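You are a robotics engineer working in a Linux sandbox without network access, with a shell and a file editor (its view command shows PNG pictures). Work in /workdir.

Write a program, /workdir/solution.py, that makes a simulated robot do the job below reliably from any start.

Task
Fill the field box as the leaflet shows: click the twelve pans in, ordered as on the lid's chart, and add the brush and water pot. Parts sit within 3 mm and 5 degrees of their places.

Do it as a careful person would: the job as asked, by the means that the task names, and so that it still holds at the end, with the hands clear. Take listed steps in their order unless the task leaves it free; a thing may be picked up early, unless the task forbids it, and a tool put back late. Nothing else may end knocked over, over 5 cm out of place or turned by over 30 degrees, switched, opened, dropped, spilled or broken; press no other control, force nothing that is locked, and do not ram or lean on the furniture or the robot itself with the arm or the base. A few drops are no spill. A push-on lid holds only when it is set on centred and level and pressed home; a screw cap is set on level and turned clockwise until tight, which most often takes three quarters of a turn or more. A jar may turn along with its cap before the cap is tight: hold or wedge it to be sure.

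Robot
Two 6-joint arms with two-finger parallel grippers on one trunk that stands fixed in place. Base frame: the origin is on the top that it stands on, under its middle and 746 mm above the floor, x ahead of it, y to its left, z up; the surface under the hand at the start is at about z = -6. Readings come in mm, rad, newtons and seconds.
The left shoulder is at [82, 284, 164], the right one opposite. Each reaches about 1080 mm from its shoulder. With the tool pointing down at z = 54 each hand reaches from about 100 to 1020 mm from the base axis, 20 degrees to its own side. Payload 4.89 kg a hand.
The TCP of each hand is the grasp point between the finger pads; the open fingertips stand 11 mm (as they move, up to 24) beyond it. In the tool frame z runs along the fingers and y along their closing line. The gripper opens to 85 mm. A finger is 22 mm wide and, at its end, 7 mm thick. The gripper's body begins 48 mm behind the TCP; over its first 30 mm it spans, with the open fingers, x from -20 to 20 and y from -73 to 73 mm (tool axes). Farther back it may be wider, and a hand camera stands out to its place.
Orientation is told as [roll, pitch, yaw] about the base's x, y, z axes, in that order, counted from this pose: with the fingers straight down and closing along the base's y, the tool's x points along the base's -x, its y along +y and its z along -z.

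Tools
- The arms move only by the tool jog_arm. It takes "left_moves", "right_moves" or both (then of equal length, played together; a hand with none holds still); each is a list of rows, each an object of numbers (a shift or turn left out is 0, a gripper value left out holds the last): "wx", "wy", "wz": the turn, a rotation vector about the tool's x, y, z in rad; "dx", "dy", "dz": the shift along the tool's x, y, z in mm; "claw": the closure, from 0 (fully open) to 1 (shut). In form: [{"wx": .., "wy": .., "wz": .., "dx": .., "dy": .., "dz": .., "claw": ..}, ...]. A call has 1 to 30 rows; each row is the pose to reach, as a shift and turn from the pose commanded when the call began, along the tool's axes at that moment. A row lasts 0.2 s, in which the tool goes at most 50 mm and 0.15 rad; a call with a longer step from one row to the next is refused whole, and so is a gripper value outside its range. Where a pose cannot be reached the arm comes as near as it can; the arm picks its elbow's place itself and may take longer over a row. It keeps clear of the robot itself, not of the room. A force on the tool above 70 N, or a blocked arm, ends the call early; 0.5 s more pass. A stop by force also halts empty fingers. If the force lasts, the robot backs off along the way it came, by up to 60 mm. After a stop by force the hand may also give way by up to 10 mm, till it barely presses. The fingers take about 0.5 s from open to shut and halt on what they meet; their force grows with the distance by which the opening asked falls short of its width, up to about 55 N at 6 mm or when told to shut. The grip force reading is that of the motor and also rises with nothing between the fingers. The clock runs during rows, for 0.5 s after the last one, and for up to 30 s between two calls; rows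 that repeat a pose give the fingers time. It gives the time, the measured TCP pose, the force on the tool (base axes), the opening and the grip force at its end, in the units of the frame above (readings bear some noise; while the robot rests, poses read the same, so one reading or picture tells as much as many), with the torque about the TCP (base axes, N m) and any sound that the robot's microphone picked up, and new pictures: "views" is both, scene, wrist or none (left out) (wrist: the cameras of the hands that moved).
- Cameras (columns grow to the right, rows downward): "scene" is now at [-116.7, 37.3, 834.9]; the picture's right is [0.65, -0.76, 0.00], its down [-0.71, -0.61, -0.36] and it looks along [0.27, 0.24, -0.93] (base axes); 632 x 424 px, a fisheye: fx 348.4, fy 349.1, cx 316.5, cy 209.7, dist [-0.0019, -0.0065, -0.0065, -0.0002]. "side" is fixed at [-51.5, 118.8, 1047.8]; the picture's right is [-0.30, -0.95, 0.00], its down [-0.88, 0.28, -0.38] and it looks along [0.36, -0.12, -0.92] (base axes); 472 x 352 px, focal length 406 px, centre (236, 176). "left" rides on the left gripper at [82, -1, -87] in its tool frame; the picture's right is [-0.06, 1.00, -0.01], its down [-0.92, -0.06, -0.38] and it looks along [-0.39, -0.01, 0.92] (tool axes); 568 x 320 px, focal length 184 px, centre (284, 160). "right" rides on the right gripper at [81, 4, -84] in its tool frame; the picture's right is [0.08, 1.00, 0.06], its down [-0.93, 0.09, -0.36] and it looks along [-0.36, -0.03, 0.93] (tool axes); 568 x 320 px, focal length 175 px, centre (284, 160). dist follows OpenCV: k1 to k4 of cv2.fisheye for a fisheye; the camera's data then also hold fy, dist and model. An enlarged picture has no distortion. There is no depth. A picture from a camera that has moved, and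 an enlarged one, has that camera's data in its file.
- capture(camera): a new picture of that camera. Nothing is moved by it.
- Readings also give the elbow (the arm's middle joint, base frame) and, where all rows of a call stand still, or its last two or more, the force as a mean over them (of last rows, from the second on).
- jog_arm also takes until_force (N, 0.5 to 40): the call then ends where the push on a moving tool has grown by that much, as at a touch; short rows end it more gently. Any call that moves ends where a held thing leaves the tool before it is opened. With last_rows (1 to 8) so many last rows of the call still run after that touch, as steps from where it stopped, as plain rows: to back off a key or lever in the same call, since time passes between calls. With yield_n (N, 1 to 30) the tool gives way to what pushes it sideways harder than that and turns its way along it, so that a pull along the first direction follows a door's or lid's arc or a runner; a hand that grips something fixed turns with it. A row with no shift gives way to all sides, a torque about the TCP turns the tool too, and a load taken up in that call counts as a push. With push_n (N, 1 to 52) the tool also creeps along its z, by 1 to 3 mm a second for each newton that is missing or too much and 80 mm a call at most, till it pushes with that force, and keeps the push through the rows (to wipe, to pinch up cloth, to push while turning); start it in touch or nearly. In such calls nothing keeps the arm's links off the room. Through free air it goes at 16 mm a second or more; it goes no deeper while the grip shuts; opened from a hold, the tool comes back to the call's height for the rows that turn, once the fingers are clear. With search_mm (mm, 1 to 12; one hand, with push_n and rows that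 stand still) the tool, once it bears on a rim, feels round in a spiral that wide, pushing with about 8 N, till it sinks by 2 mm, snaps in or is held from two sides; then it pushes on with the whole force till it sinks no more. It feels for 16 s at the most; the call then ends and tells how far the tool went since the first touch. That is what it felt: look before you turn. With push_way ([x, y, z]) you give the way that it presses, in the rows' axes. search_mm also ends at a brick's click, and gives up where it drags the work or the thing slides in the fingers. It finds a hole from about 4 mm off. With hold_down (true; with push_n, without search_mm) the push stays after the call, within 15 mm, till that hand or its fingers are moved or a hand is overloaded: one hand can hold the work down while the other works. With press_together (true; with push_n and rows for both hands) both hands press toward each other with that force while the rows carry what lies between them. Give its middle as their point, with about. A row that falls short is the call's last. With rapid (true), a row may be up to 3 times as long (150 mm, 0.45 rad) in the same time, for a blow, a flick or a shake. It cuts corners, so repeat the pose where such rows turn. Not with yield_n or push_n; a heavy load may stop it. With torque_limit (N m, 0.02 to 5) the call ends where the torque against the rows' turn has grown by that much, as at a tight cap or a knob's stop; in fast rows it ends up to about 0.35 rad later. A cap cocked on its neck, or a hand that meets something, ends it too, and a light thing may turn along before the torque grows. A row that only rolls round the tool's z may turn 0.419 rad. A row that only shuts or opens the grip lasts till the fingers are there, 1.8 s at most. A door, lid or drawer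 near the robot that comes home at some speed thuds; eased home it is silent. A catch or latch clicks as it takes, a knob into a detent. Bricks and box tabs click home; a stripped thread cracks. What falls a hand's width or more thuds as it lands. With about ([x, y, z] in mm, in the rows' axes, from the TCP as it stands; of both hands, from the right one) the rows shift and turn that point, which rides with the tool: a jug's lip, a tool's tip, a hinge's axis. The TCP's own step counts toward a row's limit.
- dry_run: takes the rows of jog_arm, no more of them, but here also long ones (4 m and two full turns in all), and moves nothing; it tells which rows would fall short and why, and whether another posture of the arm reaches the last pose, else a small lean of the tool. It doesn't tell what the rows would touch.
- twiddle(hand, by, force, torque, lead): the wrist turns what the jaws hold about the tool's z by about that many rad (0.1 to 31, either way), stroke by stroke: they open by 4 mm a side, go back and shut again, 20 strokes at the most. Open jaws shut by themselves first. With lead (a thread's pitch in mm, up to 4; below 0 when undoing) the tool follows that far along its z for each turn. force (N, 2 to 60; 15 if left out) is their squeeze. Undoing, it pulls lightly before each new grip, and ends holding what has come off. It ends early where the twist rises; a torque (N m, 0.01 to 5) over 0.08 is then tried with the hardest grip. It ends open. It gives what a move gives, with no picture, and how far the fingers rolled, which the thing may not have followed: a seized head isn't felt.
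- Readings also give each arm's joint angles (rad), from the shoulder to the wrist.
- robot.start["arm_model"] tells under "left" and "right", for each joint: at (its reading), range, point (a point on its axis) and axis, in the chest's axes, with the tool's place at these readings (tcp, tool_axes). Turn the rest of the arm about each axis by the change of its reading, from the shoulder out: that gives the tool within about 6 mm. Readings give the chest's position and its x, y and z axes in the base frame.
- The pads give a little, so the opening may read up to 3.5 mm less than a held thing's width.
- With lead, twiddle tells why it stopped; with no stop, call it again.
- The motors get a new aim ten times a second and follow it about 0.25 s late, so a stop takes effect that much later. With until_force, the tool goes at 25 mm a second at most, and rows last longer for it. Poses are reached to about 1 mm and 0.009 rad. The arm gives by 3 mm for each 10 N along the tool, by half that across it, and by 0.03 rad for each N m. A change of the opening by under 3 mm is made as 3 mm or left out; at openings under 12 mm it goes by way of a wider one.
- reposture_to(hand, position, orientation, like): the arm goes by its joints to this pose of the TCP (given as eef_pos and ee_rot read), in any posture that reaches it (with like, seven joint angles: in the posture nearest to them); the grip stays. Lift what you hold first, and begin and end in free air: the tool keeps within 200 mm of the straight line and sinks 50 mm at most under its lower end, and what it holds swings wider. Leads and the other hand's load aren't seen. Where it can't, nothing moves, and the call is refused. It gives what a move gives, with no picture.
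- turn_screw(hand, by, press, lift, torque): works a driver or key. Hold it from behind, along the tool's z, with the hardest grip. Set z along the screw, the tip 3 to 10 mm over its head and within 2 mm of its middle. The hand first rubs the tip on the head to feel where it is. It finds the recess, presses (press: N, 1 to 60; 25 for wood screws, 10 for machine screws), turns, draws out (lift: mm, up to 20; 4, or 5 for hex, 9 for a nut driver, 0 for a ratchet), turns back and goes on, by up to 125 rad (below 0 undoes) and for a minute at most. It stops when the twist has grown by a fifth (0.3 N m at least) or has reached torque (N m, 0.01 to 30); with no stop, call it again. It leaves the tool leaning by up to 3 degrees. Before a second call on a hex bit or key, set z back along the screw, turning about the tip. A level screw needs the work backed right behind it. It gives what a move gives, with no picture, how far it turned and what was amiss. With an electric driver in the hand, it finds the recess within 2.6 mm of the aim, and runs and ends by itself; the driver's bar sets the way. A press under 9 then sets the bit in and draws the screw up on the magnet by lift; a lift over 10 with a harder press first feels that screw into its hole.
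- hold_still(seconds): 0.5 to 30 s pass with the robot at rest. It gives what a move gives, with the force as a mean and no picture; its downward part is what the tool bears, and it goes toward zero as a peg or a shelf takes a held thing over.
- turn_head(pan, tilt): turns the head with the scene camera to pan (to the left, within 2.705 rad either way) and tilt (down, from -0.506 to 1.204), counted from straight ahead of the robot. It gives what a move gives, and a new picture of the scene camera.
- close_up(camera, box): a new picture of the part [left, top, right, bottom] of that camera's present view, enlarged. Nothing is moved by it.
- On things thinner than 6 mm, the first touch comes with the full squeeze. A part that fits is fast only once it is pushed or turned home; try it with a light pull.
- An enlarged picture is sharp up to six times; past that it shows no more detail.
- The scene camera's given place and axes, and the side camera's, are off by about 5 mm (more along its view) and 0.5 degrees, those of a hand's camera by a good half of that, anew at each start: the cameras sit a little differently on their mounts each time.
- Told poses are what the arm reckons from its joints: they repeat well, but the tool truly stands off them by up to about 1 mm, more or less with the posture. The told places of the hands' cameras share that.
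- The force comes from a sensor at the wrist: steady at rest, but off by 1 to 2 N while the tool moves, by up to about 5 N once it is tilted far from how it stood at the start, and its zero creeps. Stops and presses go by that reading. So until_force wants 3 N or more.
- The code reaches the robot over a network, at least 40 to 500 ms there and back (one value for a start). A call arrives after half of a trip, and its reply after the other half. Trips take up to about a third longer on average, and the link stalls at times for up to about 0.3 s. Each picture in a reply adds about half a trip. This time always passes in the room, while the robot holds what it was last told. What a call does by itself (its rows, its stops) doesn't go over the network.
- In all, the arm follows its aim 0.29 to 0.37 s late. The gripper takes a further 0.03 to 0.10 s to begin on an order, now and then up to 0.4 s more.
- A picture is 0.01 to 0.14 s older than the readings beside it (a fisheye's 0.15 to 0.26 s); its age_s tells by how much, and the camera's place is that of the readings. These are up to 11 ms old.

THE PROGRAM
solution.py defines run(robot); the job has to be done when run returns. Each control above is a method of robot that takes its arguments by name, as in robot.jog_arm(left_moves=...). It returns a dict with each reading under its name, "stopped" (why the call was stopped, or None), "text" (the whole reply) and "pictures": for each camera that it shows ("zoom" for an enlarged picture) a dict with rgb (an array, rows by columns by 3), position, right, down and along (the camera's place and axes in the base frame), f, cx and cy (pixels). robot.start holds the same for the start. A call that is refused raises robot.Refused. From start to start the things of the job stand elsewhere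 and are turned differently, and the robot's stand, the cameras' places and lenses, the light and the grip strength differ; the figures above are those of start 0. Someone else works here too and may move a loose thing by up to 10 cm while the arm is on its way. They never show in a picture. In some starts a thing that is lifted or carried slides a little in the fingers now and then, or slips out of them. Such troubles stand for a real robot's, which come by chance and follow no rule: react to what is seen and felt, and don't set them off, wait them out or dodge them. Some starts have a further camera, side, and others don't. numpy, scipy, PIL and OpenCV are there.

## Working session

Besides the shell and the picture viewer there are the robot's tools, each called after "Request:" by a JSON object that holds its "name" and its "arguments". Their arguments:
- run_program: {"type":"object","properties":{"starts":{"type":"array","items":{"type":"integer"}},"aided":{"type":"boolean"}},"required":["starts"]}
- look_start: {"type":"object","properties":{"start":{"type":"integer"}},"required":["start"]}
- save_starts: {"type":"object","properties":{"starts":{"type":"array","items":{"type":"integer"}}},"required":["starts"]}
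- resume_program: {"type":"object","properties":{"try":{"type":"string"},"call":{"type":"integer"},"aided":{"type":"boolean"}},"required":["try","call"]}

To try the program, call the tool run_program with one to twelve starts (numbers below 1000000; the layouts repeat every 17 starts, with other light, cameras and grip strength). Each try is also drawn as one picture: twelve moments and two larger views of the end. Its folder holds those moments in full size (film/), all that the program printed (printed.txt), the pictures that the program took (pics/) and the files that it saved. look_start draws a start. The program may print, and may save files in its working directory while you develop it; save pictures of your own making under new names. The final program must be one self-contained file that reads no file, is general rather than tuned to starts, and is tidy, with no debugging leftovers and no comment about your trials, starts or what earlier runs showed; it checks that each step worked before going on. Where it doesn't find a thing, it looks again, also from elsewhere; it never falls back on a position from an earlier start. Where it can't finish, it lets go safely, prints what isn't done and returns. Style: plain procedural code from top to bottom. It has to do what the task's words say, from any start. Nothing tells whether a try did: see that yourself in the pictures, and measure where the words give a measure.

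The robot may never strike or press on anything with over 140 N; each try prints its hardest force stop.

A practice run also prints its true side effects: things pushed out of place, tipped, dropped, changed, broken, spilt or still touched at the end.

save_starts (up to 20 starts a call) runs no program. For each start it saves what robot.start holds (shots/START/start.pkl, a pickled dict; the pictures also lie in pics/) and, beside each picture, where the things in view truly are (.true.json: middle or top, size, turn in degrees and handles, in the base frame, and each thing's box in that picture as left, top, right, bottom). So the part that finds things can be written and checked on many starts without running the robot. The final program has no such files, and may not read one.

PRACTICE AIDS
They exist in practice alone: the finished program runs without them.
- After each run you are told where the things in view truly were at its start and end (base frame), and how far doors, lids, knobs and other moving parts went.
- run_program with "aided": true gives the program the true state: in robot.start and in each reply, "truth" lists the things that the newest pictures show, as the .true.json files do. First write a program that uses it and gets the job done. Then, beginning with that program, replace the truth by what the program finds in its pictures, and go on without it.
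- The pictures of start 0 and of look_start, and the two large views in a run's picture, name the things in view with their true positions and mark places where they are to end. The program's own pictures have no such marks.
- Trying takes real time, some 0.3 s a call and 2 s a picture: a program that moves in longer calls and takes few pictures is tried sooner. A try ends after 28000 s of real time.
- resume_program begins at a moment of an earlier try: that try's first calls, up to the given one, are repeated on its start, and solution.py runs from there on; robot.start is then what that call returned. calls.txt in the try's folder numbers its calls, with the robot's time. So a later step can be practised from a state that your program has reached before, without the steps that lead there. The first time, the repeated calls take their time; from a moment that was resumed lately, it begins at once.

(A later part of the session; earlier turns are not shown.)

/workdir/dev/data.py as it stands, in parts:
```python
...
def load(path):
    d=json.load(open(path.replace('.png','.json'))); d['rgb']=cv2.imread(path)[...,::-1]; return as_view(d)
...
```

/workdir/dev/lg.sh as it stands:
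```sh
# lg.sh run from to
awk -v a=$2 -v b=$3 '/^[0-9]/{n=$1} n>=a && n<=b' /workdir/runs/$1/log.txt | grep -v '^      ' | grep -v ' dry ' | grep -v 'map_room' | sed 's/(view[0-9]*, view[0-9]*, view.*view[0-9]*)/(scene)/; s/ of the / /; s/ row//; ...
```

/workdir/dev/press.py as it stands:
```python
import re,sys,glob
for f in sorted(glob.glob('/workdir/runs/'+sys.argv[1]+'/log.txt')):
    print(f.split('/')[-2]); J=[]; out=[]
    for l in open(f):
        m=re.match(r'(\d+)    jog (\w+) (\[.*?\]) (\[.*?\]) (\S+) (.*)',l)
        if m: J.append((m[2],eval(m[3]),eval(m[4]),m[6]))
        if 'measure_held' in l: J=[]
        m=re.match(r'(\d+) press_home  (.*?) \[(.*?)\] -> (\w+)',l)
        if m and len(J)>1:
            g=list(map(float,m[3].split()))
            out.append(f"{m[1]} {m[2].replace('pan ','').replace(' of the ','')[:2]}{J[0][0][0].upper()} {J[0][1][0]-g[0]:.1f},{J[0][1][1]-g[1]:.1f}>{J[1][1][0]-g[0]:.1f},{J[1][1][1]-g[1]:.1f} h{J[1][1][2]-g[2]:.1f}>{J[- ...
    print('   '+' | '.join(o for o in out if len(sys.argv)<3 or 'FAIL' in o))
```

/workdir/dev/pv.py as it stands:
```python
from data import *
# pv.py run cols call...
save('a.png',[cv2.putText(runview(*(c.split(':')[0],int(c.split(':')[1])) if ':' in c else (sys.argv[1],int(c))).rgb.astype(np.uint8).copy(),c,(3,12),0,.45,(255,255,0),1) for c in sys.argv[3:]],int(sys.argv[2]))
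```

Request:
{"name": "run_program", "arguments": {"starts": [1,2,3,4,5], "aided": true}}

```text
start 1: the program ran to its end; ended at 1425 s after 873 calls; force stops 0; side effects: none; picture: runs/019_start1/film.png
truly, at the start (base frame, mm): field box middle [317.0, -16.0, 7.0], turned -84.0 degrees; travel brush middle [368.0, 254.0, 13.0], turned 29.0 degrees; steel water pot middle [328.0, -352.0, 20.0], turned 167.0 degrees; primrose paint pan middle [167.0, -103.0, 2.0], turned 154.0 degrees; marigold paint pan middle [289.0, -254.0, 8.0], turned 100.0 degrees; vermilion paint pan middle [301.0, -303.0, 8.0], turned -54.0 degrees; magenta paint pan middle [364.0, -310.0, 8.0], turned 151.0 degrees; violet paint pan middle [230.0, 364.0, 2.0], turned -106.0 degrees; cobalt paint pan middle [353.0, 184.0, 8.0], turned 171.0 degrees; turquoise paint pan middle [104.0, -62.0, 2.0], turned -45.0 degrees; leaf green paint pan middle [297.0, 248.0, 8.0], turned 94.0 degrees; buff paint pan middle [468.0, -214.0, 2.0], turned 146.0 degrees; sepia paint pan middle [350.0, -246.0, 8.0], turned 21.0 degrees; slate paint pan middle [207.0, 188.0, 8.0], turned 5.0 degrees; lamp black paint pan middle [459.0, 168.0, 2.0], turned 22.0 degrees; field box leaflet middle [615.0, 15.0, 129.0], turned -88.0 degrees
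truly, at the end (base frame, mm): field box middle [265.0, -26.0, 7.0], turned -84.0 degrees; travel brush middle [263.0, 0.0, 14.0], turned -84.0 degrees; steel water pot middle [276.0, -112.0, 18.0], turned 130.0 degrees; primrose paint pan middle [285.0, 60.0, 8.0], turned -83.0 degrees; marigold paint pan middle [288.0, 37.0, 8.0], turned 96.0 degrees; vermilion paint pan middle [291.0, 14.0, 8.0], turned -84.0 degrees; magenta paint pan middle [293.0, -9.0, 8.0], turned -83.0 degrees; violet paint pan middle [296.0, -32.0, 8.0], turned 96.0 degrees; cobalt paint pan middle [298.0, -55.0, 8.0], turned 97.0 degrees; turquoise paint pan middle [227.0, 53.0, 8.0], turned 97.0 degrees; leaf green paint pan middle [229.0, 30.0, 8.0], turned -84.0 degrees; buff paint pan middle [232.0, 7.0, 8.0], turned 97.0 degrees; sepia paint pan middle [234.0, -16.0, 8.0], turned 97.0 degrees; slate paint pan middle [237.0, -39.0, 8.0], turned -83.0 degrees; lamp black paint pan middle [240.0, -62.0, 8.0], turned 96.0 degrees
truly, parts that move: field box lid turns from 0 (shut) to 180 (open) degrees: 180 at the start, 180 to 180 on the way, 180 at the end
Stopped: the water pot is nowhere to be seen
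Not in place: water pot

start 2: the program ran to its end; ended at 1220 s after 1587 calls; force stops 0; side effects: none; picture: runs/019_start2/film.png
truly, at the start (base frame, mm): field box middle [299.0, -109.0, 5.0], turned -90.0 degrees; travel brush middle [331.0, 266.0, 14.0], turned 145.0 degrees; steel water pot middle [71.0, -109.0, 12.0], turned -59.0 degrees; primrose paint pan middle [471.0, -218.0, 1.0], turned -1.0 degrees; marigold paint pan middle [372.0, 165.0, 6.0], turned 79.0 degrees; vermilion paint pan middle [355.0, -292.0, 7.0], turned 12.0 degrees; magenta paint pan middle [303.0, -267.0, 7.0], turned 42.0 degrees; violet paint pan middle [124.0, -48.0, 1.0], turned -88.0 degrees; cobalt paint pan middle [226.0, -433.0, 7.0], turned -8.0 degrees; turquoise paint pan middle [331.0, 308.0, 1.0], turned -63.0 degrees; leaf green paint pan middle [388.0, 102.0, 6.0], turned -37.0 degrees; buff paint pan middle [327.0, -355.0, 7.0], turned 3.0 degrees; sepia paint pan middle [470.0, 51.0, 1.0], turned 74.0 degrees; slate paint pan middle [367.0, -334.0, 7.0], turned 38.0 degrees; lamp black paint pan middle [160.0, 80.0, 1.0], turned -119.0 degrees; field box leaflet middle [623.0, -77.0, 128.0], turned -85.0 degrees
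truly, at the end (base frame, mm): field box middle [295.0, -58.0, 5.0], turned -95.0 degrees; travel brush middle [331.0, 266.0, 14.0], turned 145.0 degrees; steel water pot middle [71.0, -109.0, 12.0], turned -59.0 degrees; primrose paint pan middle [331.0, 19.0, 7.0], turned 85.0 degrees; marigold paint pan middle [329.0, -3.0, 7.0], turned -95.0 degrees; vermilion paint pan middle [327.0, -26.0, 7.0], turned 85.0 degrees; magenta paint pan middle [325.0, -48.0, 7.0], turned 85.0 degrees; violet paint pan middle [322.0, -70.0, 7.0], turned -95.0 degrees; cobalt paint pan middle [229.0, -430.0, 7.0], turned -5.0 degrees; turquoise paint pan middle [331.0, 308.0, 1.0], turned -63.0 degrees; leaf green paint pan middle [388.0, 102.0, 6.0], turned -37.0 degrees; buff paint pan middle [341.0, -364.0, 7.0], turned -5.0 degrees; sepia paint pan middle [470.0, 51.0, 1.0], turned 74.0 degrees; slate paint pan middle [384.0, -350.0, 7.0], turned 31.0 degrees; lamp black paint pan middle [160.0, 80.0, 1.0], turned -119.0 degrees; field box leaflet middle [623.0, -77.0, 128.0], turned -85.0 degrees
truly, parts that move: field box lid turns from 0 (shut) to 180 (open) degrees: 180 at the start, 180 to 180 on the way, 180 at the end
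Stopped: the pan 6 of the back row would not go in
Not in place: pan 6 of the back row, pan 1 of the front row, pan 2 of the front row, pan 4 of the front row, pan 3 of the front row, pan 5 of the front row, pan 6 of the front row, brush, water pot

start 3: the program ran to its end; ended at 945 s after 781 calls; force stops 0; side effects: none; picture: runs/019_start3/film.png
truly, at the start (base frame, mm): field box middle [220.0, 65.0, 6.0], turned -97.0 degrees; travel brush middle [156.0, 273.0, 16.0], turned -23.0 degrees; steel water pot middle [147.0, -198.0, 20.0], turned -97.0 degrees; primrose paint pan middle [375.0, -79.0, 1.0], turned 7.0 degrees; marigold paint pan middle [235.0, -171.0, 7.0], turned 21.0 degrees; vermilion paint pan middle [299.0, -98.0, 7.0], turned 98.0 degrees; magenta paint pan middle [278.0, 278.0, 8.0], turned 56.0 degrees; violet paint pan middle [334.0, 246.0, 8.0], turned -104.0 degrees; cobalt paint pan middle [220.0, -101.0, 7.0], turned 4.0 degrees; turquoise paint pan middle [45.0, 98.0, 1.0], turned 91.0 degrees; leaf green paint pan middle [296.0, -180.0, 7.0], turned 164.0 degrees; buff paint pan middle [375.0, -137.0, 1.0], turned -43.0 degrees; sepia paint pan middle [431.0, 234.0, 1.0], turned -39.0 degrees; slate paint pan middle [339.0, 286.0, 8.0], turned -65.0 degrees; lamp black paint pan middle [260.0, 470.0, 1.0], turned -124.0 degrees; field box leaflet middle [552.0, 34.0, 128.0], turned -101.0 degrees
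truly, at the end (base frame, mm): field box middle [218.0, 68.0, 6.0], turned -98.0 degrees; travel brush middle [156.0, 273.0, 16.0], turned -23.0 degrees; steel water pot middle [147.0, -198.0, 20.0], turned -97.0 degrees; primrose paint pan middle [261.0, 151.0, 8.0], turned 82.0 degrees; marigold paint pan middle [258.0, 127.0, 8.0], turned 82.0 degrees; vermilion paint pan middle [255.0, 102.0, 8.0], turned -98.0 degrees; magenta paint pan middle [251.0, 78.0, 8.0], turned -98.0 degrees; violet paint pan middle [248.0, 54.0, 8.0], turned 82.0 degrees; cobalt paint pan middle [244.0, 29.0, 8.0], turned 82.0 degrees; turquoise paint pan middle [199.0, 160.0, 8.0], turned 82.0 degrees; leaf green paint pan middle [196.0, 136.0, 8.0], turned -98.0 degrees; buff paint pan middle [192.0, 111.0, 8.0], turned 82.0 degrees; sepia paint pan middle [189.0, 87.0, 8.0], turned -98.0 degrees; slate paint pan middle [185.0, 63.0, 8.0], turned -98.0 degrees; lamp black paint pan middle [182.0, 38.0, 8.0], turned 83.0 degrees
truly, parts that move: field box lid turns from 0 (shut) to 180 (open) degrees: 180 at the start, 180 to 180 on the way, 180 at the end
Stopped: the brush is nowhere to be seen
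Not in place: brush, water pot

start 4: the program ran to its end; ended at 1160 s after 661 calls; force stops 0; side effects: none; picture: runs/019_start4/film.png
truly, at the start (base frame, mm): field box middle [289.0, -83.0, 10.0], turned -77.0 degrees; travel brush middle [217.0, 316.0, 18.0], turned -148.0 degrees; steel water pot middle [162.0, -149.0, 17.0], turned 163.0 degrees; primrose paint pan middle [462.0, -155.0, 5.0], turned 80.0 degrees; marigold paint pan middle [376.0, -363.0, 10.0], turned 21.0 degrees; vermilion paint pan middle [388.0, -320.0, 10.0], turned -97.0 degrees; magenta paint pan middle [318.0, -289.0, 10.0], turned -23.0 degrees; violet paint pan middle [112.0, 11.0, 5.0], turned 165.0 degrees; cobalt paint pan middle [386.0, -249.0, 10.0], turned 93.0 degrees; turquoise paint pan middle [280.0, -263.0, 10.0], turned 10.0 degrees; leaf green paint pan middle [319.0, 142.0, 11.0], turned 10.0 degrees; buff paint pan middle [223.0, 248.0, 11.0], turned -53.0 degrees; sepia paint pan middle [94.0, 84.0, 5.0], turned -38.0 degrees; slate paint pan middle [184.0, 134.0, 11.0], turned -80.0 degrees; lamp black paint pan middle [279.0, 172.0, 11.0], turned 91.0 degrees; field box leaflet middle [600.0, -58.0, 132.0], turned -84.0 degrees
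truly, at the end (base frame, mm): field box middle [289.0, -81.0, 10.0], turned -78.0 degrees; travel brush middle [217.0, 316.0, 18.0], turned -148.0 degrees; steel water pot middle [162.0, -149.0, 17.0], turned 163.0 degrees; primrose paint pan middle [301.0, 11.0, 11.0], turned 102.0 degrees; marigold paint pan middle [306.0, -13.0, 11.0], turned 102.0 degrees; vermilion paint pan middle [311.0, -37.0, 11.0], turned -78.0 degrees; magenta paint pan middle [316.0, -60.0, 11.0], turned -78.0 degrees; violet paint pan middle [321.0, -84.0, 11.0], turned 102.0 degrees; cobalt paint pan middle [326.0, -108.0, 11.0], turned 102.0 degrees; turquoise paint pan middle [240.0, -2.0, 11.0], turned 102.0 degrees; leaf green paint pan middle [245.0, -26.0, 11.0], turned -78.0 degrees; buff paint pan middle [250.0, -50.0, 11.0], turned -78.0 degrees; sepia paint pan middle [255.0, -74.0, 11.0], turned -77.0 degrees; slate paint pan middle [260.0, -97.0, 11.0], turned 103.0 degrees; lamp black paint pan middle [279.0, 172.0, 11.0], turned 91.0 degrees; field box leaflet middle [600.0, -58.0, 132.0], turned -84.0 degrees
truly, parts that move: field box lid turns from 0 (shut) to 180 (open) degrees: 180 at the start, 180 to 180 on the way, 180 at the end
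Stopped: the pan 6 of the front row would not go in
Not in place: pan 6 of the front row, brush, water pot

start 5: the program ran to its end; ended at 1046 s after 804 calls; force stops 0; side effects: none; picture: runs/019_start5/film.png
truly, at the start (base frame, mm): field box middle [247.0, 109.0, 2.0], turned -86.0 degrees; travel brush middle [155.0, 326.0, 10.0], turned -3.0 degrees; steel water pot middle [322.0, -317.0, 10.0], turned -136.0 degrees; primrose paint pan middle [358.0, -139.0, 4.0], turned 58.0 degrees; marigold paint pan middle [301.0, -81.0, 4.0], turned -98.0 degrees; vermilion paint pan middle [289.0, -168.0, 4.0], turned 92.0 degrees; magenta paint pan middle [274.0, 382.0, 4.0], turned 141.0 degrees; violet paint pan middle [261.0, 516.0, -3.0], turned -37.0 degrees; cobalt paint pan middle [330.0, 321.0, 4.0], turned -73.0 degrees; turquoise paint pan middle [76.0, 95.0, -3.0], turned -55.0 degrees; leaf green paint pan middle [237.0, -81.0, 4.0], turned 57.0 degrees; buff paint pan middle [446.0, -90.0, -3.0], turned 9.0 degrees; sepia paint pan middle [113.0, 149.0, -3.0], turned -24.0 degrees; slate paint pan middle [354.0, -51.0, 4.0], turned -63.0 degrees; lamp black paint pan middle [97.0, 240.0, -3.0], turned 117.0 degrees; field box leaflet middle [575.0, 125.0, 125.0], turned -81.0 degrees
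truly, at the end (base frame, mm): field box middle [246.0, 113.0, 2.0], turned -85.0 degrees; travel brush middle [155.0, 326.0, 10.0], turned -3.0 degrees; steel water pot middle [322.0, -317.0, 10.0], turned -136.0 degrees; primrose paint pan middle [270.0, 203.0, 4.0], turned 95.0 degrees; marigold paint pan middle [272.0, 178.0, 4.0], turned -85.0 degrees; vermilion paint pan middle [274.0, 154.0, 5.0], turned -85.0 degrees; magenta paint pan middle [276.0, 130.0, 4.0], turned -86.0 degrees; violet paint pan middle [278.0, 106.0, 4.0], turned -85.0 degrees; cobalt paint pan middle [280.0, 81.0, 4.0], turned 95.0 degrees; turquoise paint pan middle [208.0, 197.0, 4.0], turned -86.0 degrees; leaf green paint pan middle [210.0, 173.0, 4.0], turned 95.0 degrees; buff paint pan middle [212.0, 149.0, 4.0], turned 95.0 degrees; sepia paint pan middle [214.0, 125.0, 4.0], turned 95.0 degrees; slate paint pan middle [216.0, 101.0, 4.0], turned -85.0 degrees; lamp black paint pan middle [218.0, 76.0, 4.0], turned 95.0 degrees; field box leaflet middle [575.0, 125.0, 125.0], turned -81.0 degrees
truly, parts that move: field box lid turns from 0 (shut) to 180 (open) degrees: 180 at the start, 180 to 180 on the way, 180 at the end
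Stopped: the brush is out of reach
Not in place: brush, water pot
```

```bash
cd /workdir; python3 dev/press.py '019*' | cut -c1-700; grep -c LOST runs/019*/log.txt; for s in 1 2 3 4 5; do echo == $s; grep '> fill_in' runs/019_start$s/log.txt | tail -1; done
```

```text
019_start1
   113 1bR -0.3,0.1>0.2,0.0 h0.3>0.3 F1 | 140 2bR 0.2,-0.5>0.0,-0.4 h0.5>0.5 F1 | 209 4bR 0.2,-0.6>0.6,-0.1 h1.8>0.6 F10 | 236 3bR 0.1,-1.0>0.4,-0.4 h0.3>0.3 F0 | 310 5bL -1.2,0.6>0.1,0.2 h2.3>1.1 F9 | 337 6bL -1.7,1.4>-0.2,0.4 h1.1>1.1 F1 | 369 1fR 0.4,-2.1>0.4,-0.5 h1.7>-0.1 F10 | 399 2fL -1.0,-0.6>-0.6,-0.4 h1.4>1.4 F1 | 428 4fR 2.5,1.4>0.6,0.0 h0.8>0.8 F1 | 457 3fR 0.2,1.4>0.5,0.7 h4.6>1.2 F3 | 486 5fL -0.5,-0.1>-0.3,-0.2 h1.6>1.6 F1 | 513 6fL -0.3,0.3>-0.1,0.2 h1.4>1.4 F1 | 541 brL -0.5,-0.1>0.6,0.3 h0.1>0.1 F1 | 571 waR 0.2,-0.6>0.3,-0.1 h-0.5>-0.5 F2 | 598 waR 0.4,-0.4>0.4,-0.2 h-0.1>-0.1 F1 | 635 waR 0.6,-0.7>0.6,-0.1 h2.2>2.2 F2 | 679 waR 1.2,-1.1>0.3,0.5 h1.0>1.0 F2 | 725 waR 0.0,-
019_start2
   115 1bR -0.6,-0.1>0.3,0.1 h2.4>0.8 F9 | 148 2bL 0.6,-0.5>0.5,-0.1 h1.8>0.6 F8 | 177 4bR -2.2,-0.6>-1.2,-0.5 h0.8>0.8 F1 | 207 3bR 0.9,-0.5>1.0,0.2 h6.2>5.4 F16 FAIL | 238 3bR -0.5,-0.8>-0.2,-0.3 h1.0>1.0 F1 | 267 5bR -0.2,-0.8>-0.1,-0.6 h2.2>1.0 F10
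019_start3
   89 1bR -0.1,-0.3>-0.2,-0.2 h2.4>0.9 F42 | 125 2bR -0.2,-0.2>-0.3,-0.1 h2.5>1.1 F43 | 164 4bL 0.2,0.3>0.2,-0.4 h0.9>-0.3 F51 | 204 3bR -3.0,-0.3>-0.6,-0.2 h2.5>1.1 F48 | 243 5bL -0.3,0.7>-0.2,0.3 h1.1>-0.1 F44 | 275 6bR -0.8,-0.8>-0.4,-0.3 h2.5>2.6 F16 FAIL | 293 6bR -1.3,-1.1>-0.8,-0.8 h2.5>1.1 F47 | 327 1fL 0.1,1.4>0.0,0.4 h0.6>-0.4 F34 | 366 2fR 0.6,0.6>0.7,-0.4 h2.4>1.3 F47 | 399 4fL -0.3,1.6>-0.5,0.8 h1.1>0.3 F36 | 438 3fR 0.6,-0.4>0.4,0.1 h2.3>0.8 F44 | 473 5fL -0.4,0.4>-0.4,0.5 h1.4>0.2 F31 | 556 6fR -0.5,1.4>-0.1,0.0 h2.8>2.6 F17 FAIL | 573 6fR -0.9,1.2>-0.6,1.0 h2.3>1.1 F41
019_start4
   86 1bR 0.0,0.3>0.0,0.2 h1.8>0.6 F24 | 118 2bR 0.0,0.4>0.1,-0.2 h2.3>1.0 F26 | 149 4bR 0.2,0.0>0.0,-0.4 h2.1>0.8 F19 | 179 3bR 0.4,0.0>0.2,-0.2 h2.3>1.2 F14 | 209 5bR 0.6,0.3>0.3,-0.1 h2.1>1.0 F15 | 239 6bR 0.7,0.7>0.7,-0.3 h1.9>0.6 F16 | 269 1fR 0.8,1.2>0.1,-0.2 h2.5>1.4 F14 | 302 2fL -1.4,0.2>-0.4,0.4 h1.8>0.4 F19 | 386 4fR -2.9,0.2>-0.1,0.0 h2.3>1.1 F15 | 460 3fL -0.4,0.4>-0.4,0.3 h2.0>0.8 F12 | 493 5fR 0.5,-0.6>0.3,-0.5 h2.2>1.0 F9
019_start5
   82 1bR 0.0,0.0>0.3,-0.3 h2.2>1.0 F8 | 111 2bR 0.3,0.1>0.0,-0.3 h2.4>1.1 F9 | 185 4bL -0.1,0.1>0.0,0.1 h1.8>0.6 F4 | 233 3bR 1.2,1.4>0.5,-0.5 h1.0>1.0 F1 | 308 5bR -1.8,1.5>-0.2,-0.2 h2.1>1.3 F9 | 366 6bR -0.4,2.7>0.3,1.3 h4.8>0.8 F5 | 396 1fL -1.0,-0.4>-0.2,0.9 h0.6>0.6 F-1 | 427 2fR -2.3,0.2>0.2,-0.2 h2.1>0.8 F9 | 518 4fR -0.1,-0.1>-0.1,-0.3 h2.3>1.0 F7 | 569 3fR -0.7,0.7>0.4,-0.7 h2.3>1.2 F8 | 620 5fR -0.3,0.3>0.0,-0.4 h2.3>1.2 F9 | 721 6fR -0.5,1.3>-0.3,-0.2 h0.4>0.4 F1
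runs/019_start1/log.txt:0
runs/019_start2/log.txt:0
runs/019_start3/log.txt:0
runs/019_start4/log.txt:0
runs/019_start5/log.txt:0
== 1
548 > fill_in  water pot
== 2
273 > fill_in  pan 6 of the back row
== 3
579 > fill_in  brush
== 4
499 > fill_in  pan 6 of the front row
== 5
727 > fill_in  brush
```

```bash
cd /workdir; sh dev/lg.sh 019_start1 548 605 | grep -v jog; echo; sh dev/lg.sh 019_start2 273 520 | head -30; echo; sh dev/lg.sh 019_start3 579 620 | head -12; echo; sh dev/lg.sh 019_start4 499 530; echo;  sh dev/lg.sh 019_start5 727 800 | head; grep ' dry ' runs/019_start5/log.txt | tail -3
```

```text
548 fit brush (view548) moved [-0.9 0.2 -0.0 0 0.003 0.001] q 1.00 ERR travel [-0.2 0.4 0.3] -0 tilt 135
548 check left (brush) -> None [True_] 
548 fill_in brush -> None 
548 > fill_in water pot
552 approach grip(right, 0.00, 0) True 
557 notice (view557) 1 
557 fit pot (view555, view557) moved [-2.0 0.0 3.3 0 0 0] q 0.82 ERR steel [-1.0 0.0 -0.9] -167 tilt 0
557 inspect pot[327.0 -352.0 35.8 0 0 0] ERR steel [-1.0 0.0 -0.9] -167 tilt 0 
559 approach grip(right, 0.00, 0) True 
561 lower right [327.0 -352.0 43.6 0 0 0] 4 -> -2.84 
563 pick_up water pot pot[332.0 -355.0 32.5 0 0 0] ERR steel [4.0 -3.0 -59.2] -167 tilt 0 -> True 
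566 sight_box right 3.15 87.48 -> view566 [262.8 -0.9 2.1 -1.461 0.980] 
567 fit pot (view567) moved [-0.0 -0.4 -1.1 0.008 -0.002 -0] q 0.69 ERR steel [-0.3 0.1 -0.7] -167 tilt 1
567 measure_held -> True [-0.8 -0.0 -6.2 0.003 0 -0.004] 
570 lower right [274.8 -111.3 36.6 -0.003 0 1.685] 1.50 -> 3.46 
571 press_home water pot [275.1 -111.9 40.6 -0.003 0 1.685] -> True 
573 put_in water pot -> True 
576 sight_box right 3.14 100 85 -> view576 [262.8 -1.0 2.1 -1.461 0.980] 
577 fit pot (view577) moved [0.0 0.0 0.0 0 0 0] q 0 ERR steel [-0.9 0.3 -0.2] 12 tilt 0
577 check right (water pot) -> None [False] 
579 approach grip(right, 1.57, 0) True 
584 notice (view584) 1 
584 fit pot (view582, view584) moved [-0.4 -0.4 1.9 0 0 0] q 0.71 ERR steel [-0.4 -0.4 -0.3] 96 tilt 0
584 inspect pot[275.6 -113.4 34.4 0 0 0] ERR steel [-0.4 -0.4 -0.3] 96 tilt 0 
586 approach grip(right, 1.57, 0) True 
588 lower right [275.6 -113.4 42.2 0 0 1.571] 4 -> -0.33 
590 pick_up water pot pot[264.0 -108.0 32.5 0 0 0] ERR steel [-12.0 5.0 -58.2] 98 tilt 0 -> True 
593 sight_box right 3.15 89.98 -> view593 [262.6 -0.9 2.1 -1.461 0.980] 
594 fit pot (view594) moved [0.0 0.4 -0.4 -0.004 0.003 -0] q 0.67 ERR steel [-0.1 -0.6 -1.2] 97 tilt 1
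594 measure_held -> True [0.8 0.4 -8.0 -0.007 0.005 -1.576] 
597 lower right [274.9 -112.9 38.5 -0.005 -0.007 1.686] 1.50 -> 3.94 
598 press_home water pot [275.4 -113.4 42.5 -0.005 -0.007 1.686] -> True 
600 put_in water pot -> True 
603 sight_box right 3.14 100 85 -> view603 [263.1 -1.0 2.1 -1.461 0.980] 
604 fit pot (view604) moved [0.0 0.0 0.0 0 0 0] q 0 ERR steel [-0.6 0.3 -0.2] 8 tilt 0
604 check right (water pot) -> None [False] 

273 fit pan (view273) moved [0.0 -0.0 0.3 0.010 0.013 0.003] q 1.00 ERR violet [0.3 -0.6 -0.3] -1 tilt 0
273 check right (pan 5 back) -> None [True_] 
273 fill_in pan 5 back -> None 
273 > fill_in pan 6 back
293 approach grip(right, 3.14, 0.30) False 
298 notice (view298) 1 
298 fit pan (view296, view298) moved [0.7 -0.0 2.1 0.014 -0.005 -0.004] q 1.00 ERR cobalt [-0.0 -0.4 -0.3] -1 tilt 0
298 inspect pan[228.0 -434.3 11.6 0 0 3.010]#5:0.05/0.31 ERR cobalt [-0.0 -0.3 -0.3] -1 tilt 0 
312 approach grip(right, 3.14, 0.30) False 
314 lower right [231.1 -434.7 32.0 0 0.300 -0.131] 4 -> -1.09 
317 pick_up pan 6 back pan[225.9 -430.9 8.2 0 0 2.995]#5:0.04/0.30 ERR cobalt [-2.1 3.1 -3.7] -2 tilt 0 -> False 
352 approach grip(right, 3.14, 0.60) False 
357 notice (view357) 1 
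357 fit pan (view355, view357) moved [0.4 0.0 3.1 0.019 -0.007 0.002] q 0.77 ERR cobalt [0.3 -0.4 0.5] -0 tilt 0
357 inspect pan[228.4 -434.3 12.4 0 0 3.029]#5:0.06/0.31 ERR cobalt [0.4 -0.3 0.5] -0 tilt 0 
392 approach grip(right, 3.14, 0.60) False 
394 lower right [234.1 -435.0 32.4 0 0.600 -0.113] 4 -> -0.98 
397 pick_up pan 6 back pan[228.0 -434.3 11.6 0 0 3.010]#5:0.05/0.31 ERR cobalt [-0.0 -0.3 -0.3] -2 tilt 0 -> False 
453 approach grip(right, 3.14, 0.30) False 
458 notice (view458) 1 
458 fit pan (view456, view458) moved [1.1 0.1 3.1 0.013 0.010 0.003] q 0.98 ERR cobalt [0.4 -0.3 0.6] 0 tilt 0
458 inspect pan[228.3 -434.2 12.5 0 0 3.039]#5:0.05/0.31 ERR cobalt [0.3 -0.2 0.6] 0 tilt 0 
514 approach grip(right, 3.14, 0.30) False 
516 lower right [231.5 -434.5 32.9 0 0.300 -0.103] 4 -> -0.22 
519 pick_up pan 6 back pan[228.4 -434.3 12.4 0 0 3.029]#5:0.06/0.31 ERR cobalt [0.4 -0.3 0.5] -0 tilt 0 -> False 

579 fit pan (view579) moved [0.1 -0.0 0.3 -0.011 0.009 0.014] q 1.00 ERR lamp b [-0.2 0.6 -0.0] -0 tilt 0
579 check right (pan 6 front) -> None [True_] 
579 fill_in pan 6 front -> None 
579 > fill_in brush
589 follow_box (scene) -> True [221.7 95.0 1.6 -1.712 1.042] 
589 notice (view582) 2 
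593 notice (view593) 1 
613 approach grip(left, 3.14, -0.60) False 

499 fit pan (view499) moved [0.2 -0.0 0.4 -0.013 0.018 0.010] q 1.00 ERR slate [0.9 0.0 0.6] -0 tilt 0
499 check right (pan 5 front) -> None [True_] 
499 fill_in pan 5 front -> None 
499 > fill_in pan 6 front
503 approach grip(left, 3.14, 0) True 
508 notice (view508) 1 
508 fit pan (view506, view508) moved [1.6 -0.0 3.1 -0.001 -0.011 -0] q 1.00 ERR lamp b [-0.2 -0.1 0.0] 0 tilt 0
508 inspect pan[278.8 171.8 16.4 0 0 1.592]#11:0.02/0.32 ERR lamp b [-0.2 -0.2 0.0] 0 tilt 0 
510 approach grip(left, 3.14, 0) True 
512 lower left [278.8 171.8 34.4 0 0 -1.550] 4 -> 3.56 
514 pick_up pan 6 front pan[279.3 172.0 13.5 0 0 1.591]#11:0.02/0.35 ERR lamp b [0.3 -0.0 -2.9] 0 tilt 0 -> False 
517 approach grip(left, 0.00, 0) True 
522 notice (view522) 1 
522 fit pan (view520, view522) moved [-1.9 0.1 4.1 -0.006 0.017 -0.002] q 1.00 ERR lamp b [-0.3 -0.5 0.9] 0 tilt 0
522 inspect pan[278.6 171.6 17.2 0 0 1.588]#11:0.02/0.37 ERR lamp b [-0.4 -0.4 0.9] 0 tilt 0 
524 approach grip(left, 0.00, 0) True 
526 lower left [278.6 171.6 35.3 0 0 1.588] 4 -> 3.98 
528 pick_up pan 6 front pan[278.8 171.8 16.4 0 0 1.592]#11:0.02/0.32 ERR lamp b [-0.2 -0.2 0.0] 0 tilt 0 -> False 
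530 approach grip(left, 4.71, 0) False 

727 fit pan (view727) moved [0.1 0.0 0.2 -0.006 0.004 0.004] q 1.00 ERR lamp b [0.2 0.3 -0.0] 0 tilt 0
727 check right (pan 6 front) -> None [True_] 
727 fill_in pan 6 front -> None 
727 > fill_in brush
737 follow_box (scene) -> True [244.1 139.6 -2.2 -1.485 1.030] 
737 notice (view730) 2 
741 notice (view741) 1 
802    dry : row 5, 6 (row 5: the arm would meet the robot's body; short b
803    dry : row 5, 6 (row 5: the arm would meet the robot's body; short b
804    dry : row 4, 5, 6 (row 4: the arm would meet the other arm; short b
```

```bash
cd /workdir; sh dev/lg.sh 019_start3 613 700 | head -12;  awk '/^589 notice/,/^613/' runs/019_start3/log.txt | cut -c1-140| uniq -f1 | head -20; awk '/^737 notice/,/^760/' runs/019_start5/log.txt | cut -c1-140| uniq -f1; grep -E '^(31[3-7]|39[3-7]|51[0-4]) ' runs/019_start2/log.txt | grep jog;  grep -E '^(51[0-4]|52[5-8]) ' runs/019_start4/log.txt | grep jog; cd dev; python3 pv.py 019_start1 3 577 019_start2:298 019_start4:508 019_start3:593 019_start5:741 019_start5:730
```

```text
613 approach grip(left, 3.14, -0.60) False 
621 notice (view621) 1 
621 fit brush (view619, view621) moved [9.3 -0.4 8.5 0 -0.009 0.014] q 0.40 ERR travel [-1.0 0.8 -3.0] -0 tilt 0
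621 inspect None 
621 pick_up brush brush[127.7 285.1 4.4 0 0 5.864] ERR travel [-9.0 3.6 -11.6] -1 tilt 0 -> False 
624 notice (view624) 2 
644 approach grip(left, 3.14, -0.60) False 
652 notice (view652) 1 
652 fit brush (view650, view652) moved [9.2 -0.5 8.9 0 -0.033 0.012] q 0.41 ERR travel [0.2 0.2 -2.0] -0 tilt 0
652 inspect None 
652 pick_up brush brush[127.1 290.1 4.4 0 0 5.864] ERR travel [-9.7 8.5 -11.6] -1 tilt 0 -> False 
659 notice (view659) 2 
589 notice (view582) 2 
      pot[147.0 -203.0 34.0 0.000 0.000 0.000] ERR steel  [0.0 -5.0 -3.8] 97 tilt 0 
      pot[191.0 -24.0 34.0 0.000 0.000 0.000] ERR steel  [44.0 174.0 -3.8] 97 tilt 0
593 notice (view593) 1 
      brush[127.7 285.1 4.4 0.000 0.000 5.864] ERR travel [-9.0 3.6 -11.6] -1 tilt 0
594    dry  row 3, 4 (row 3: the arm would meet the robot's body; short by
597    dry  row 5, 6 (row 5: the arm would meet the robot's body; short by
600    dry  row 2, 3, 4 (row 2: the arm would meet the robot's body; short
601    dry  row 3, 4 (row 3: the arm would meet the robot's body; short by
602    dry  row 2, 3, 4 (row 2: the arm can't take that pose from this pos
603    dry  row 3, 4 (row 3: the arm would meet the robot's body; short by
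606    dry  row 5, 6 (row 5: the arm would meet the robot's body; short by
609    dry  row 4, 5, 6 (row 4: the arm would meet the robot's body; short
610    dry  row 5, 6 (row 5: the arm would meet the robot's body; short by
611    dry  row 4, 5, 6 (row 4: the arm can't take that pose from this pos
613 approach  brush brush[127.7 285.1 4.4 0.000 0.000 5.864] ERR travel [-9.0 3.6 -11.6] -1 tilt 0 -> grip(left, 3.14, -0.60) False  
737 notice (view730) 2 
      pot[240.0 22.0 29.8 0.000 0.000 0.000] ERR steel  [-82.0 339.0 2.3] 136 tilt 0 
      pot[321.0 -318.0 29.8 0.000 0.000 0.000] ERR steel  [-1.0 -1.0 2.3] 136 tilt 0
741 notice (view741) 1 
      brush[118.8 330.5 0.6 0.000 0.000 6.178] ERR travel [-15.5 2.3 -9.4] -3 tilt 7
742    dry  row 3, 4 (row 3: the arm would meet the robot's body; short by
744    dry  row 2, 3, 4 (row 2: the arm would meet the robot's body; short
745    dry  row 5, 6 (row 5: the arm would meet the robot's body; short by
747    dry  row 4, 5, 6 (row 4: the arm can't take that pose from this pos
748    dry  row 3, 4 (row 3: the arm would meet the robot's body; short by
751    dry  row 5, 6 (row 5: the arm would meet the robot's body; short by
754    dry  row 4, 5, 6 (row 4: the arm would meet the robot's body; short
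755    dry  row 5, 6 (row 5: the arm would meet the robot's body; short by
756    dry  row 4, 5, 6 (row 4: the arm can't take that pose from this pos
757    dry  row 6, 7, 8 (row 6: the arm would meet the robot's body; short
758    dry  row 6, 7, 8 (row 6: joint 6 at its end (1 is at the shoulder);
759    dry  row 6, 7, 8 (row 6: the arm can't take that pose from this pos
760    dry  row 3, 4 (row 3: the arm would meet the robot's body; short by
```

View /workdir/dev/a.png

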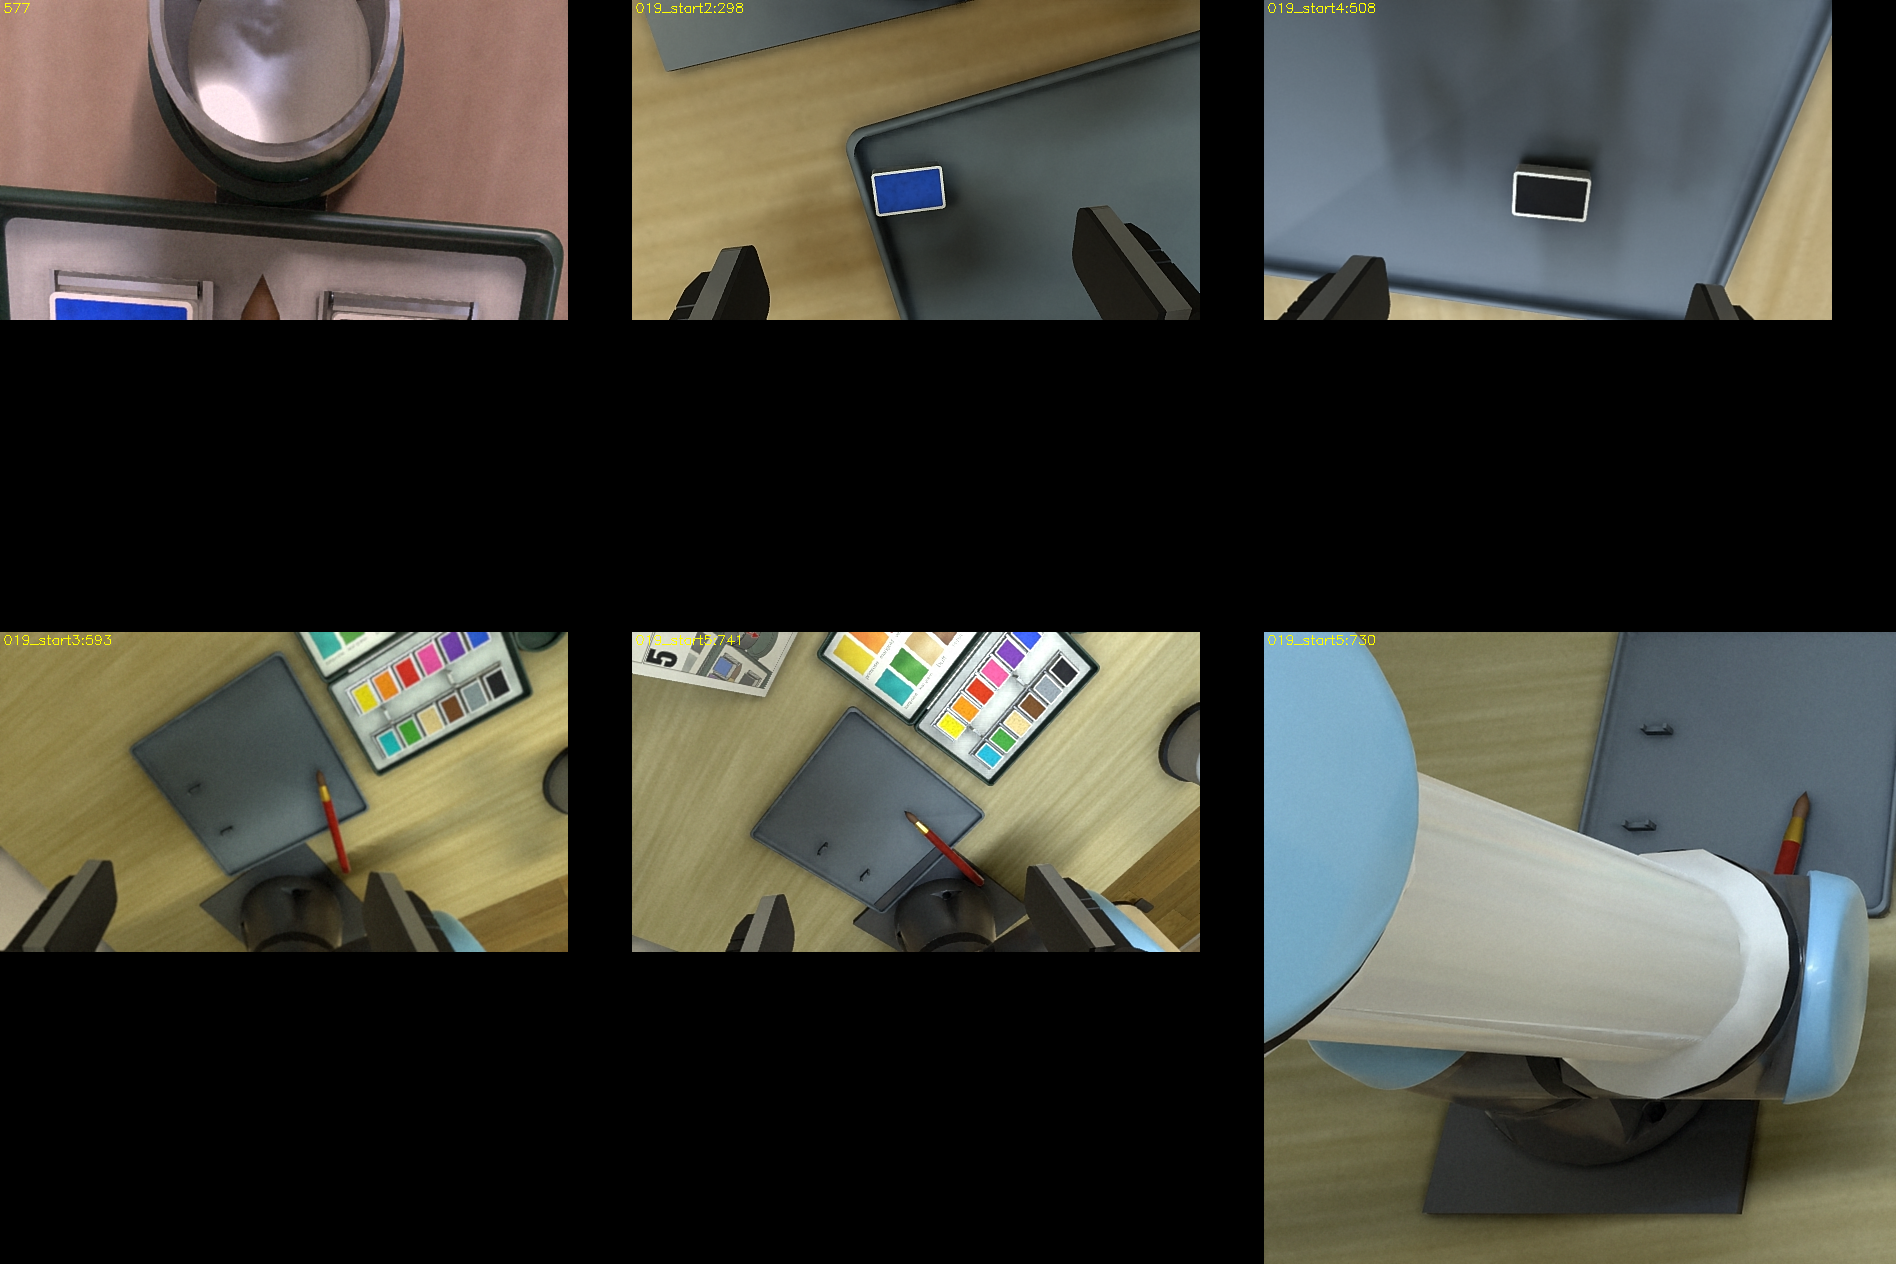

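```bash
cd /workdir; grep 'approach' runs/019_start2/log.txt | sed 's/approach.*->//' | tail -24 | tr '\n' ';'; echo; awk '$1>317 && $1<352' runs/019_start2/log.txt | grep dry | sed 's/.*(row//' | sort | uniq -c; grep -E 'lower|approach' runs/019_start4/log.txt | awk '$1>520' | sed 's/approach.*->//' | cut -c1-100 | grep lower; python3 - <<'E'
import json,glob
for f in glob.glob('/workdir/shots/2/pics/000_side.true.json'):
    T=json.load(open(f)); print([ (t['name'],t.get('size')) for t in T['things'] if 'pan' not in t['name']], [k for k in T])
E
cat > dev/e6.py <<'E'

def run(robot):
    print(robot.start['text'])
    r=robot.hold_still(seconds=2); print(r['left_eef_pos'],r['left_wrist_force'])
    r=robot.jog_arm(left_moves=[{'dz':2}]*3); print(r['left_eef_pos'],r['left_wrist_force'])
    r=robot.jog_arm(left_moves=[{'dz':-20}]*3); print(r['left_eef_pos'],r['left_wrist_force'])
E
cat dev/src/*.py dev/e6.py > solution.py
```

```text
293  grip(right, 3.14, 0.30) False  ;312  grip(right, 3.14, 0.30) False  ;352  grip(right, 3.14, 0.60) False  ;392  grip(right, 3.14, 0.60) False  ;453  grip(right, 3.14, 0.30) False  ;514  grip(right, 3.14, 0.30) False  ;575  grip(right, 3.14, 0.60) False  ;636  grip(right, 3.14, 0.60) False  ;703  grip(left, 0.00, 0) True  ;749  grip(right, 0.00, -0.30) False  ;789  grip(right, 0.00, -0.60) False  ;829  grip(right, 0.00, -0.60) False  ;884  grip(right, 0.00, -0.30) False  ;939  grip(right, 0.00, -0.30) False  ;994  grip(right, 0.00, -0.60) False  ;1049  grip(right, 0.00, -0.60) False  ;1113  grip(left, 0.00, 0) True  ;1175  grip(left, 0.00, 0) True  ;1237  grip(left, 1.57, 0) False  ;1304  grip(right, 3.14, 0.30) False  ;1367  grip(right, 0.00, -0.30) False  ;1433  grip(right, 0.00, -0.30) False  ;1505  grip(right, 0.00, -0.60) False  ;1577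  grip(right, 0.00, -0.60) False  ;
      3  2: the arm would meet the robot's body
      5  2: the arm would meet the robot's body; s
      3  2: the arm would meet the robot's body; shor
      1  3: the arm would meet the robot's body; s
      1  3: the arm would meet the robot's body; shor
      3  3: the arm would meet the robot's body; short b
      3  4: joint 6 at its end (1 is at the shoulder)
      1  4: joint 6 at its end (1 is at the shoulder); s
      1  4: joint 6 at its end (1 is at the shoulder); shor
     12  4: the arm would meet the robot's body; short b
526 lower  left [278.6 171.6 35.3 0.000 0.000 1.588] 4 -> 3.98  
539 lower  left [278.6 171.5 35.0 0.000 0.000 0.019] 4 -> 4.06  
553 lower  left [278.4 171.8 34.6 0.000 0.000 -3.122] 4 -> 4.44  
566 lower  left [275.4 171.6 36.7 0.000 0.300 -3.122] 4 -> 4.38  
579 lower  left [282.2 171.9 37.2 0.000 -0.300 -3.124] 4 -> 4.18  
592 lower  left [278.9 168.9 36.0 -0.000 0.300 -1.552] 4 -> 3.59  
605 lower  left [278.7 174.5 35.4 -0.000 -0.300 -1.544] 4 -> 4.24  
618 lower  left [278.8 171.7 34.1 0.000 0.000 -1.550] 4 -> 3.84  
631 lower  left [282.0 171.9 36.4 -0.000 0.300 0.018] 4 -> 3.76  
644 lower  left [275.4 171.4 36.2 -0.000 -0.300 0.019] 4 -> 4.13  
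657 lower  left [278.6 175.1 35.8 0.000 0.300 1.590] 4 -> 4.19  
[('field box', [216.0, 120.0, 19.0]), ('travel brush', [145.0, 11.0, 11.0]), ('steel water pot', [40.0, 40.0, 32.0]), ('field box leaflet', [420.0, 193.0, 265.0])] ['time_s', 'things']
```

Request:
{"name": "resume_program", "arguments": {"try": "019_start4", "call": 512}}

```text
start 4: the program ran to its end; ended at 898 s after 3 calls; force stops 0; side effects: none; picture: runs/020_start4/film.png
truly, at the start (base frame, mm): field box middle [289.0, -83.0, 10.0], turned -77.0 degrees; travel brush middle [217.0, 316.0, 18.0], turned -148.0 degrees; steel water pot middle [162.0, -149.0, 17.0], turned 163.0 degrees; primrose paint pan middle [462.0, -155.0, 5.0], turned 80.0 degrees; marigold paint pan middle [376.0, -363.0, 10.0], turned 21.0 degrees; vermilion paint pan middle [388.0, -320.0, 10.0], turned -97.0 degrees; magenta paint pan middle [318.0, -289.0, 10.0], turned -23.0 degrees; violet paint pan middle [112.0, 11.0, 5.0], turned 165.0 degrees; cobalt paint pan middle [386.0, -249.0, 10.0], turned 93.0 degrees; turquoise paint pan middle [280.0, -263.0, 10.0], turned 10.0 degrees; leaf green paint pan middle [319.0, 142.0, 11.0], turned 10.0 degrees; buff paint pan middle [223.0, 248.0, 11.0], turned -53.0 degrees; sepia paint pan middle [94.0, 84.0, 5.0], turned -38.0 degrees; slate paint pan middle [184.0, 134.0, 11.0], turned -80.0 degrees; lamp black paint pan middle [279.0, 172.0, 11.0], turned 91.0 degrees; field box leaflet middle [600.0, -58.0, 132.0], turned -84.0 degrees
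truly, at the end (base frame, mm): field box middle [289.0, -81.0, 10.0], turned -78.0 degrees; travel brush middle [217.0, 316.0, 18.0], turned -148.0 degrees; steel water pot middle [162.0, -149.0, 17.0], turned 163.0 degrees; primrose paint pan middle [301.0, 11.0, 11.0], turned 102.0 degrees; marigold paint pan middle [306.0, -13.0, 11.0], turned 102.0 degrees; vermilion paint pan middle [311.0, -37.0, 11.0], turned -78.0 degrees; magenta paint pan middle [316.0, -60.0, 11.0], turned -78.0 degrees; violet paint pan middle [321.0, -84.0, 11.0], turned 102.0 degrees; cobalt paint pan middle [326.0, -108.0, 11.0], turned 102.0 degrees; turquoise paint pan middle [240.0, -2.0, 11.0], turned 102.0 degrees; leaf green paint pan middle [245.0, -26.0, 11.0], turned -78.0 degrees; buff paint pan middle [250.0, -50.0, 11.0], turned -78.0 degrees; sepia paint pan middle [255.0, -74.0, 11.0], turned -77.0 degrees; slate paint pan middle [260.0, -97.0, 11.0], turned 103.0 degrees; lamp black paint pan middle [279.0, 172.0, 11.0], turned 91.0 degrees; pan tray middle [258.0, 217.0, 9.0], turned -94.0 degrees
truly, parts that move: field box lid turns from 0 (shut) to 180 (open) degrees: 180 at the start, 180 to 180 on the way, 180 at the end
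time: 891.0
left_eef_pos: [279.3, 170.6, 38.2]
left_ee_rot: [0.011, 0.013, -1.548]
left_wrist_force: [0.2, 0.9, 0.2]
left_mean force: [0.14, 0.81, -0.09]
left_ft_torque: [-0.13, 0.02, 0.02]
left_width: 41.2
left_grasp_force: 0.1
left_joint angles: [0.447, -0.091, 0.0, 2.564, 2.475, 1.587, -1.103]
left_elbow: [21.9, 430.0, 587.0]
right_eef_pos: [473.2, -279.2, 449.1]
right_ee_rot: [0.002, 0.0, 0.007]
right_wrist_force: [-0.7, -0.2, 0.3]
right_mean force: [-0.6, -0.14, 0.23]
right_ft_torque: [0.0, -0.1, 0.03]
right_width: 85.2
right_grasp_force: 0.2
right_joint angles: [0.016, -0.147, 0.0, 1.442, 1.295, 1.569, 0.009]
right_elbow: [-1.9, -414.0, 584.0]
left joints allow a turn about the tool's z of: [1.92, -4.014]
chest position: [0.0, 0.2, 164.0]
chest axes: [[1.0, 0.0, 0.0], [0.0, 1.0, 0.0], [0.0, 0.0, 1.0]]
head pan, tilt: [0.0, 1.148]
hardest press of base, trunk or arm so far: 51 N
stops so far: 4
[279.3, 170.6, 38.2] [0.2, 1.2, 0.1]
[279.2, 170.6, 36.2] [0.3, 0.4, 0.3]
[279.1, 170.6, 56.2] [-0.1, 0.1, -0.3]
```

```bash
cd /workdir; sh dev/lg.sh 019_start2 700 760 | cut -c1-130;  sh dev/lg.sh 019_start2 1110 1310 | cut -c1-130; cat > dev/e6.py <<'E'

def run(robot):
    print(robot.start['text'][-900:])
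    robot.close_up(camera='right',box=[134,120,434,320]); robot.capture(camera='scene')
E
cat dev/src/*.py dev/e6.py > solution.py; python3 - <<'E'
import json,glob
S=set()
for f in glob.glob('/workdir/shots/*/pics/*.true.json'):
    for t in json.load(open(f))['things']:
        if 'tray' in t['name']: S.add((f.split('/')[3],t['name'],str(t['size']),str(t['centre'])))
print(sorted(S)[:6])
E
```

```text
703 approach grip(left, 0.00, 0) True 
711 notice (view711) 1 
711 fit pan (view709, view711) moved [-1.9 -0.0 3.5 0.012 0.004 0.006] q 1.00 ERR cobalt [2.0 -0.4 1.1] -0 tilt 0
711 inspect pan[230.0 -434.3 13.0 0 0 3.051]#5:0.04/0.32 ERR cobalt [2.0 -0.3 1.1] -0 tilt 0 
749 approach grip(right, 0.00, -0.30) False 
751 lower right [233.1 -434.6 33.4 0 -0.300 3.051] 4 -> -0.66 
754 pick_up pan 6 back pan[228.4 -434.6 11.6 0 0 3.037]#5:0.06/0.31 ERR cobalt [-0.6 -0.6 -0.3] -1 tilt 0 -> False 
1113 approach grip(left, 0.00, 0) True 
1121 notice (view1121) 1 
1121 fit pan (view1119, view1121) moved [-0.9 -0.0 2.0 0.016 0.008 0.007] q 1.00 ERR cobalt [0.6 -0.5 -0.5] 0 tilt 0
1121 inspect pan[229.6 -433.4 11.4 0 0 3.060]#5:0.03/0.32 ERR cobalt [0.6 -0.4 -0.5] 0 tilt 0 
1175 approach grip(left, 0.00, 0) True 
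1177 lower left [229.6 -433.4 30.1 0 0 3.060] 4 -> -1.85 
1180 pick_up pan 6 back pan[229.1 -433.8 12.8 0 0 3.050]#5:0.05/0.31 ERR cobalt [0.1 -2.8 0.9] -0 tilt 0 -> False 
1237 approach grip(left, 1.57, 0) False 
1242 notice (view1242) 1 
1242 fit pan (view1240, view1242) moved [-0.0 -1.0 2.3 0.003 -0.010 -0] q 1.00 ERR cobalt [0.7 -0.4 -0.2] 0 tilt 0
1242 inspect pan[229.8 -431.4 11.7 0 0 3.059]#5:0.05/0.31 ERR cobalt [0.8 -0.4 -0.2] 0 tilt 0 
1304 approach grip(right, 3.14, 0.30) False 
1306 lower right [232.9 -431.7 32.1 0 0.300 -0.083] 4 -> -0.98 
1309 pick_up pan 6 back pan[229.6 -433.4 11.4 0 0 3.060]#5:0.03/0.32 ERR cobalt [0.6 -2.4 -0.5] -1 tilt 0 -> False 
[]
```

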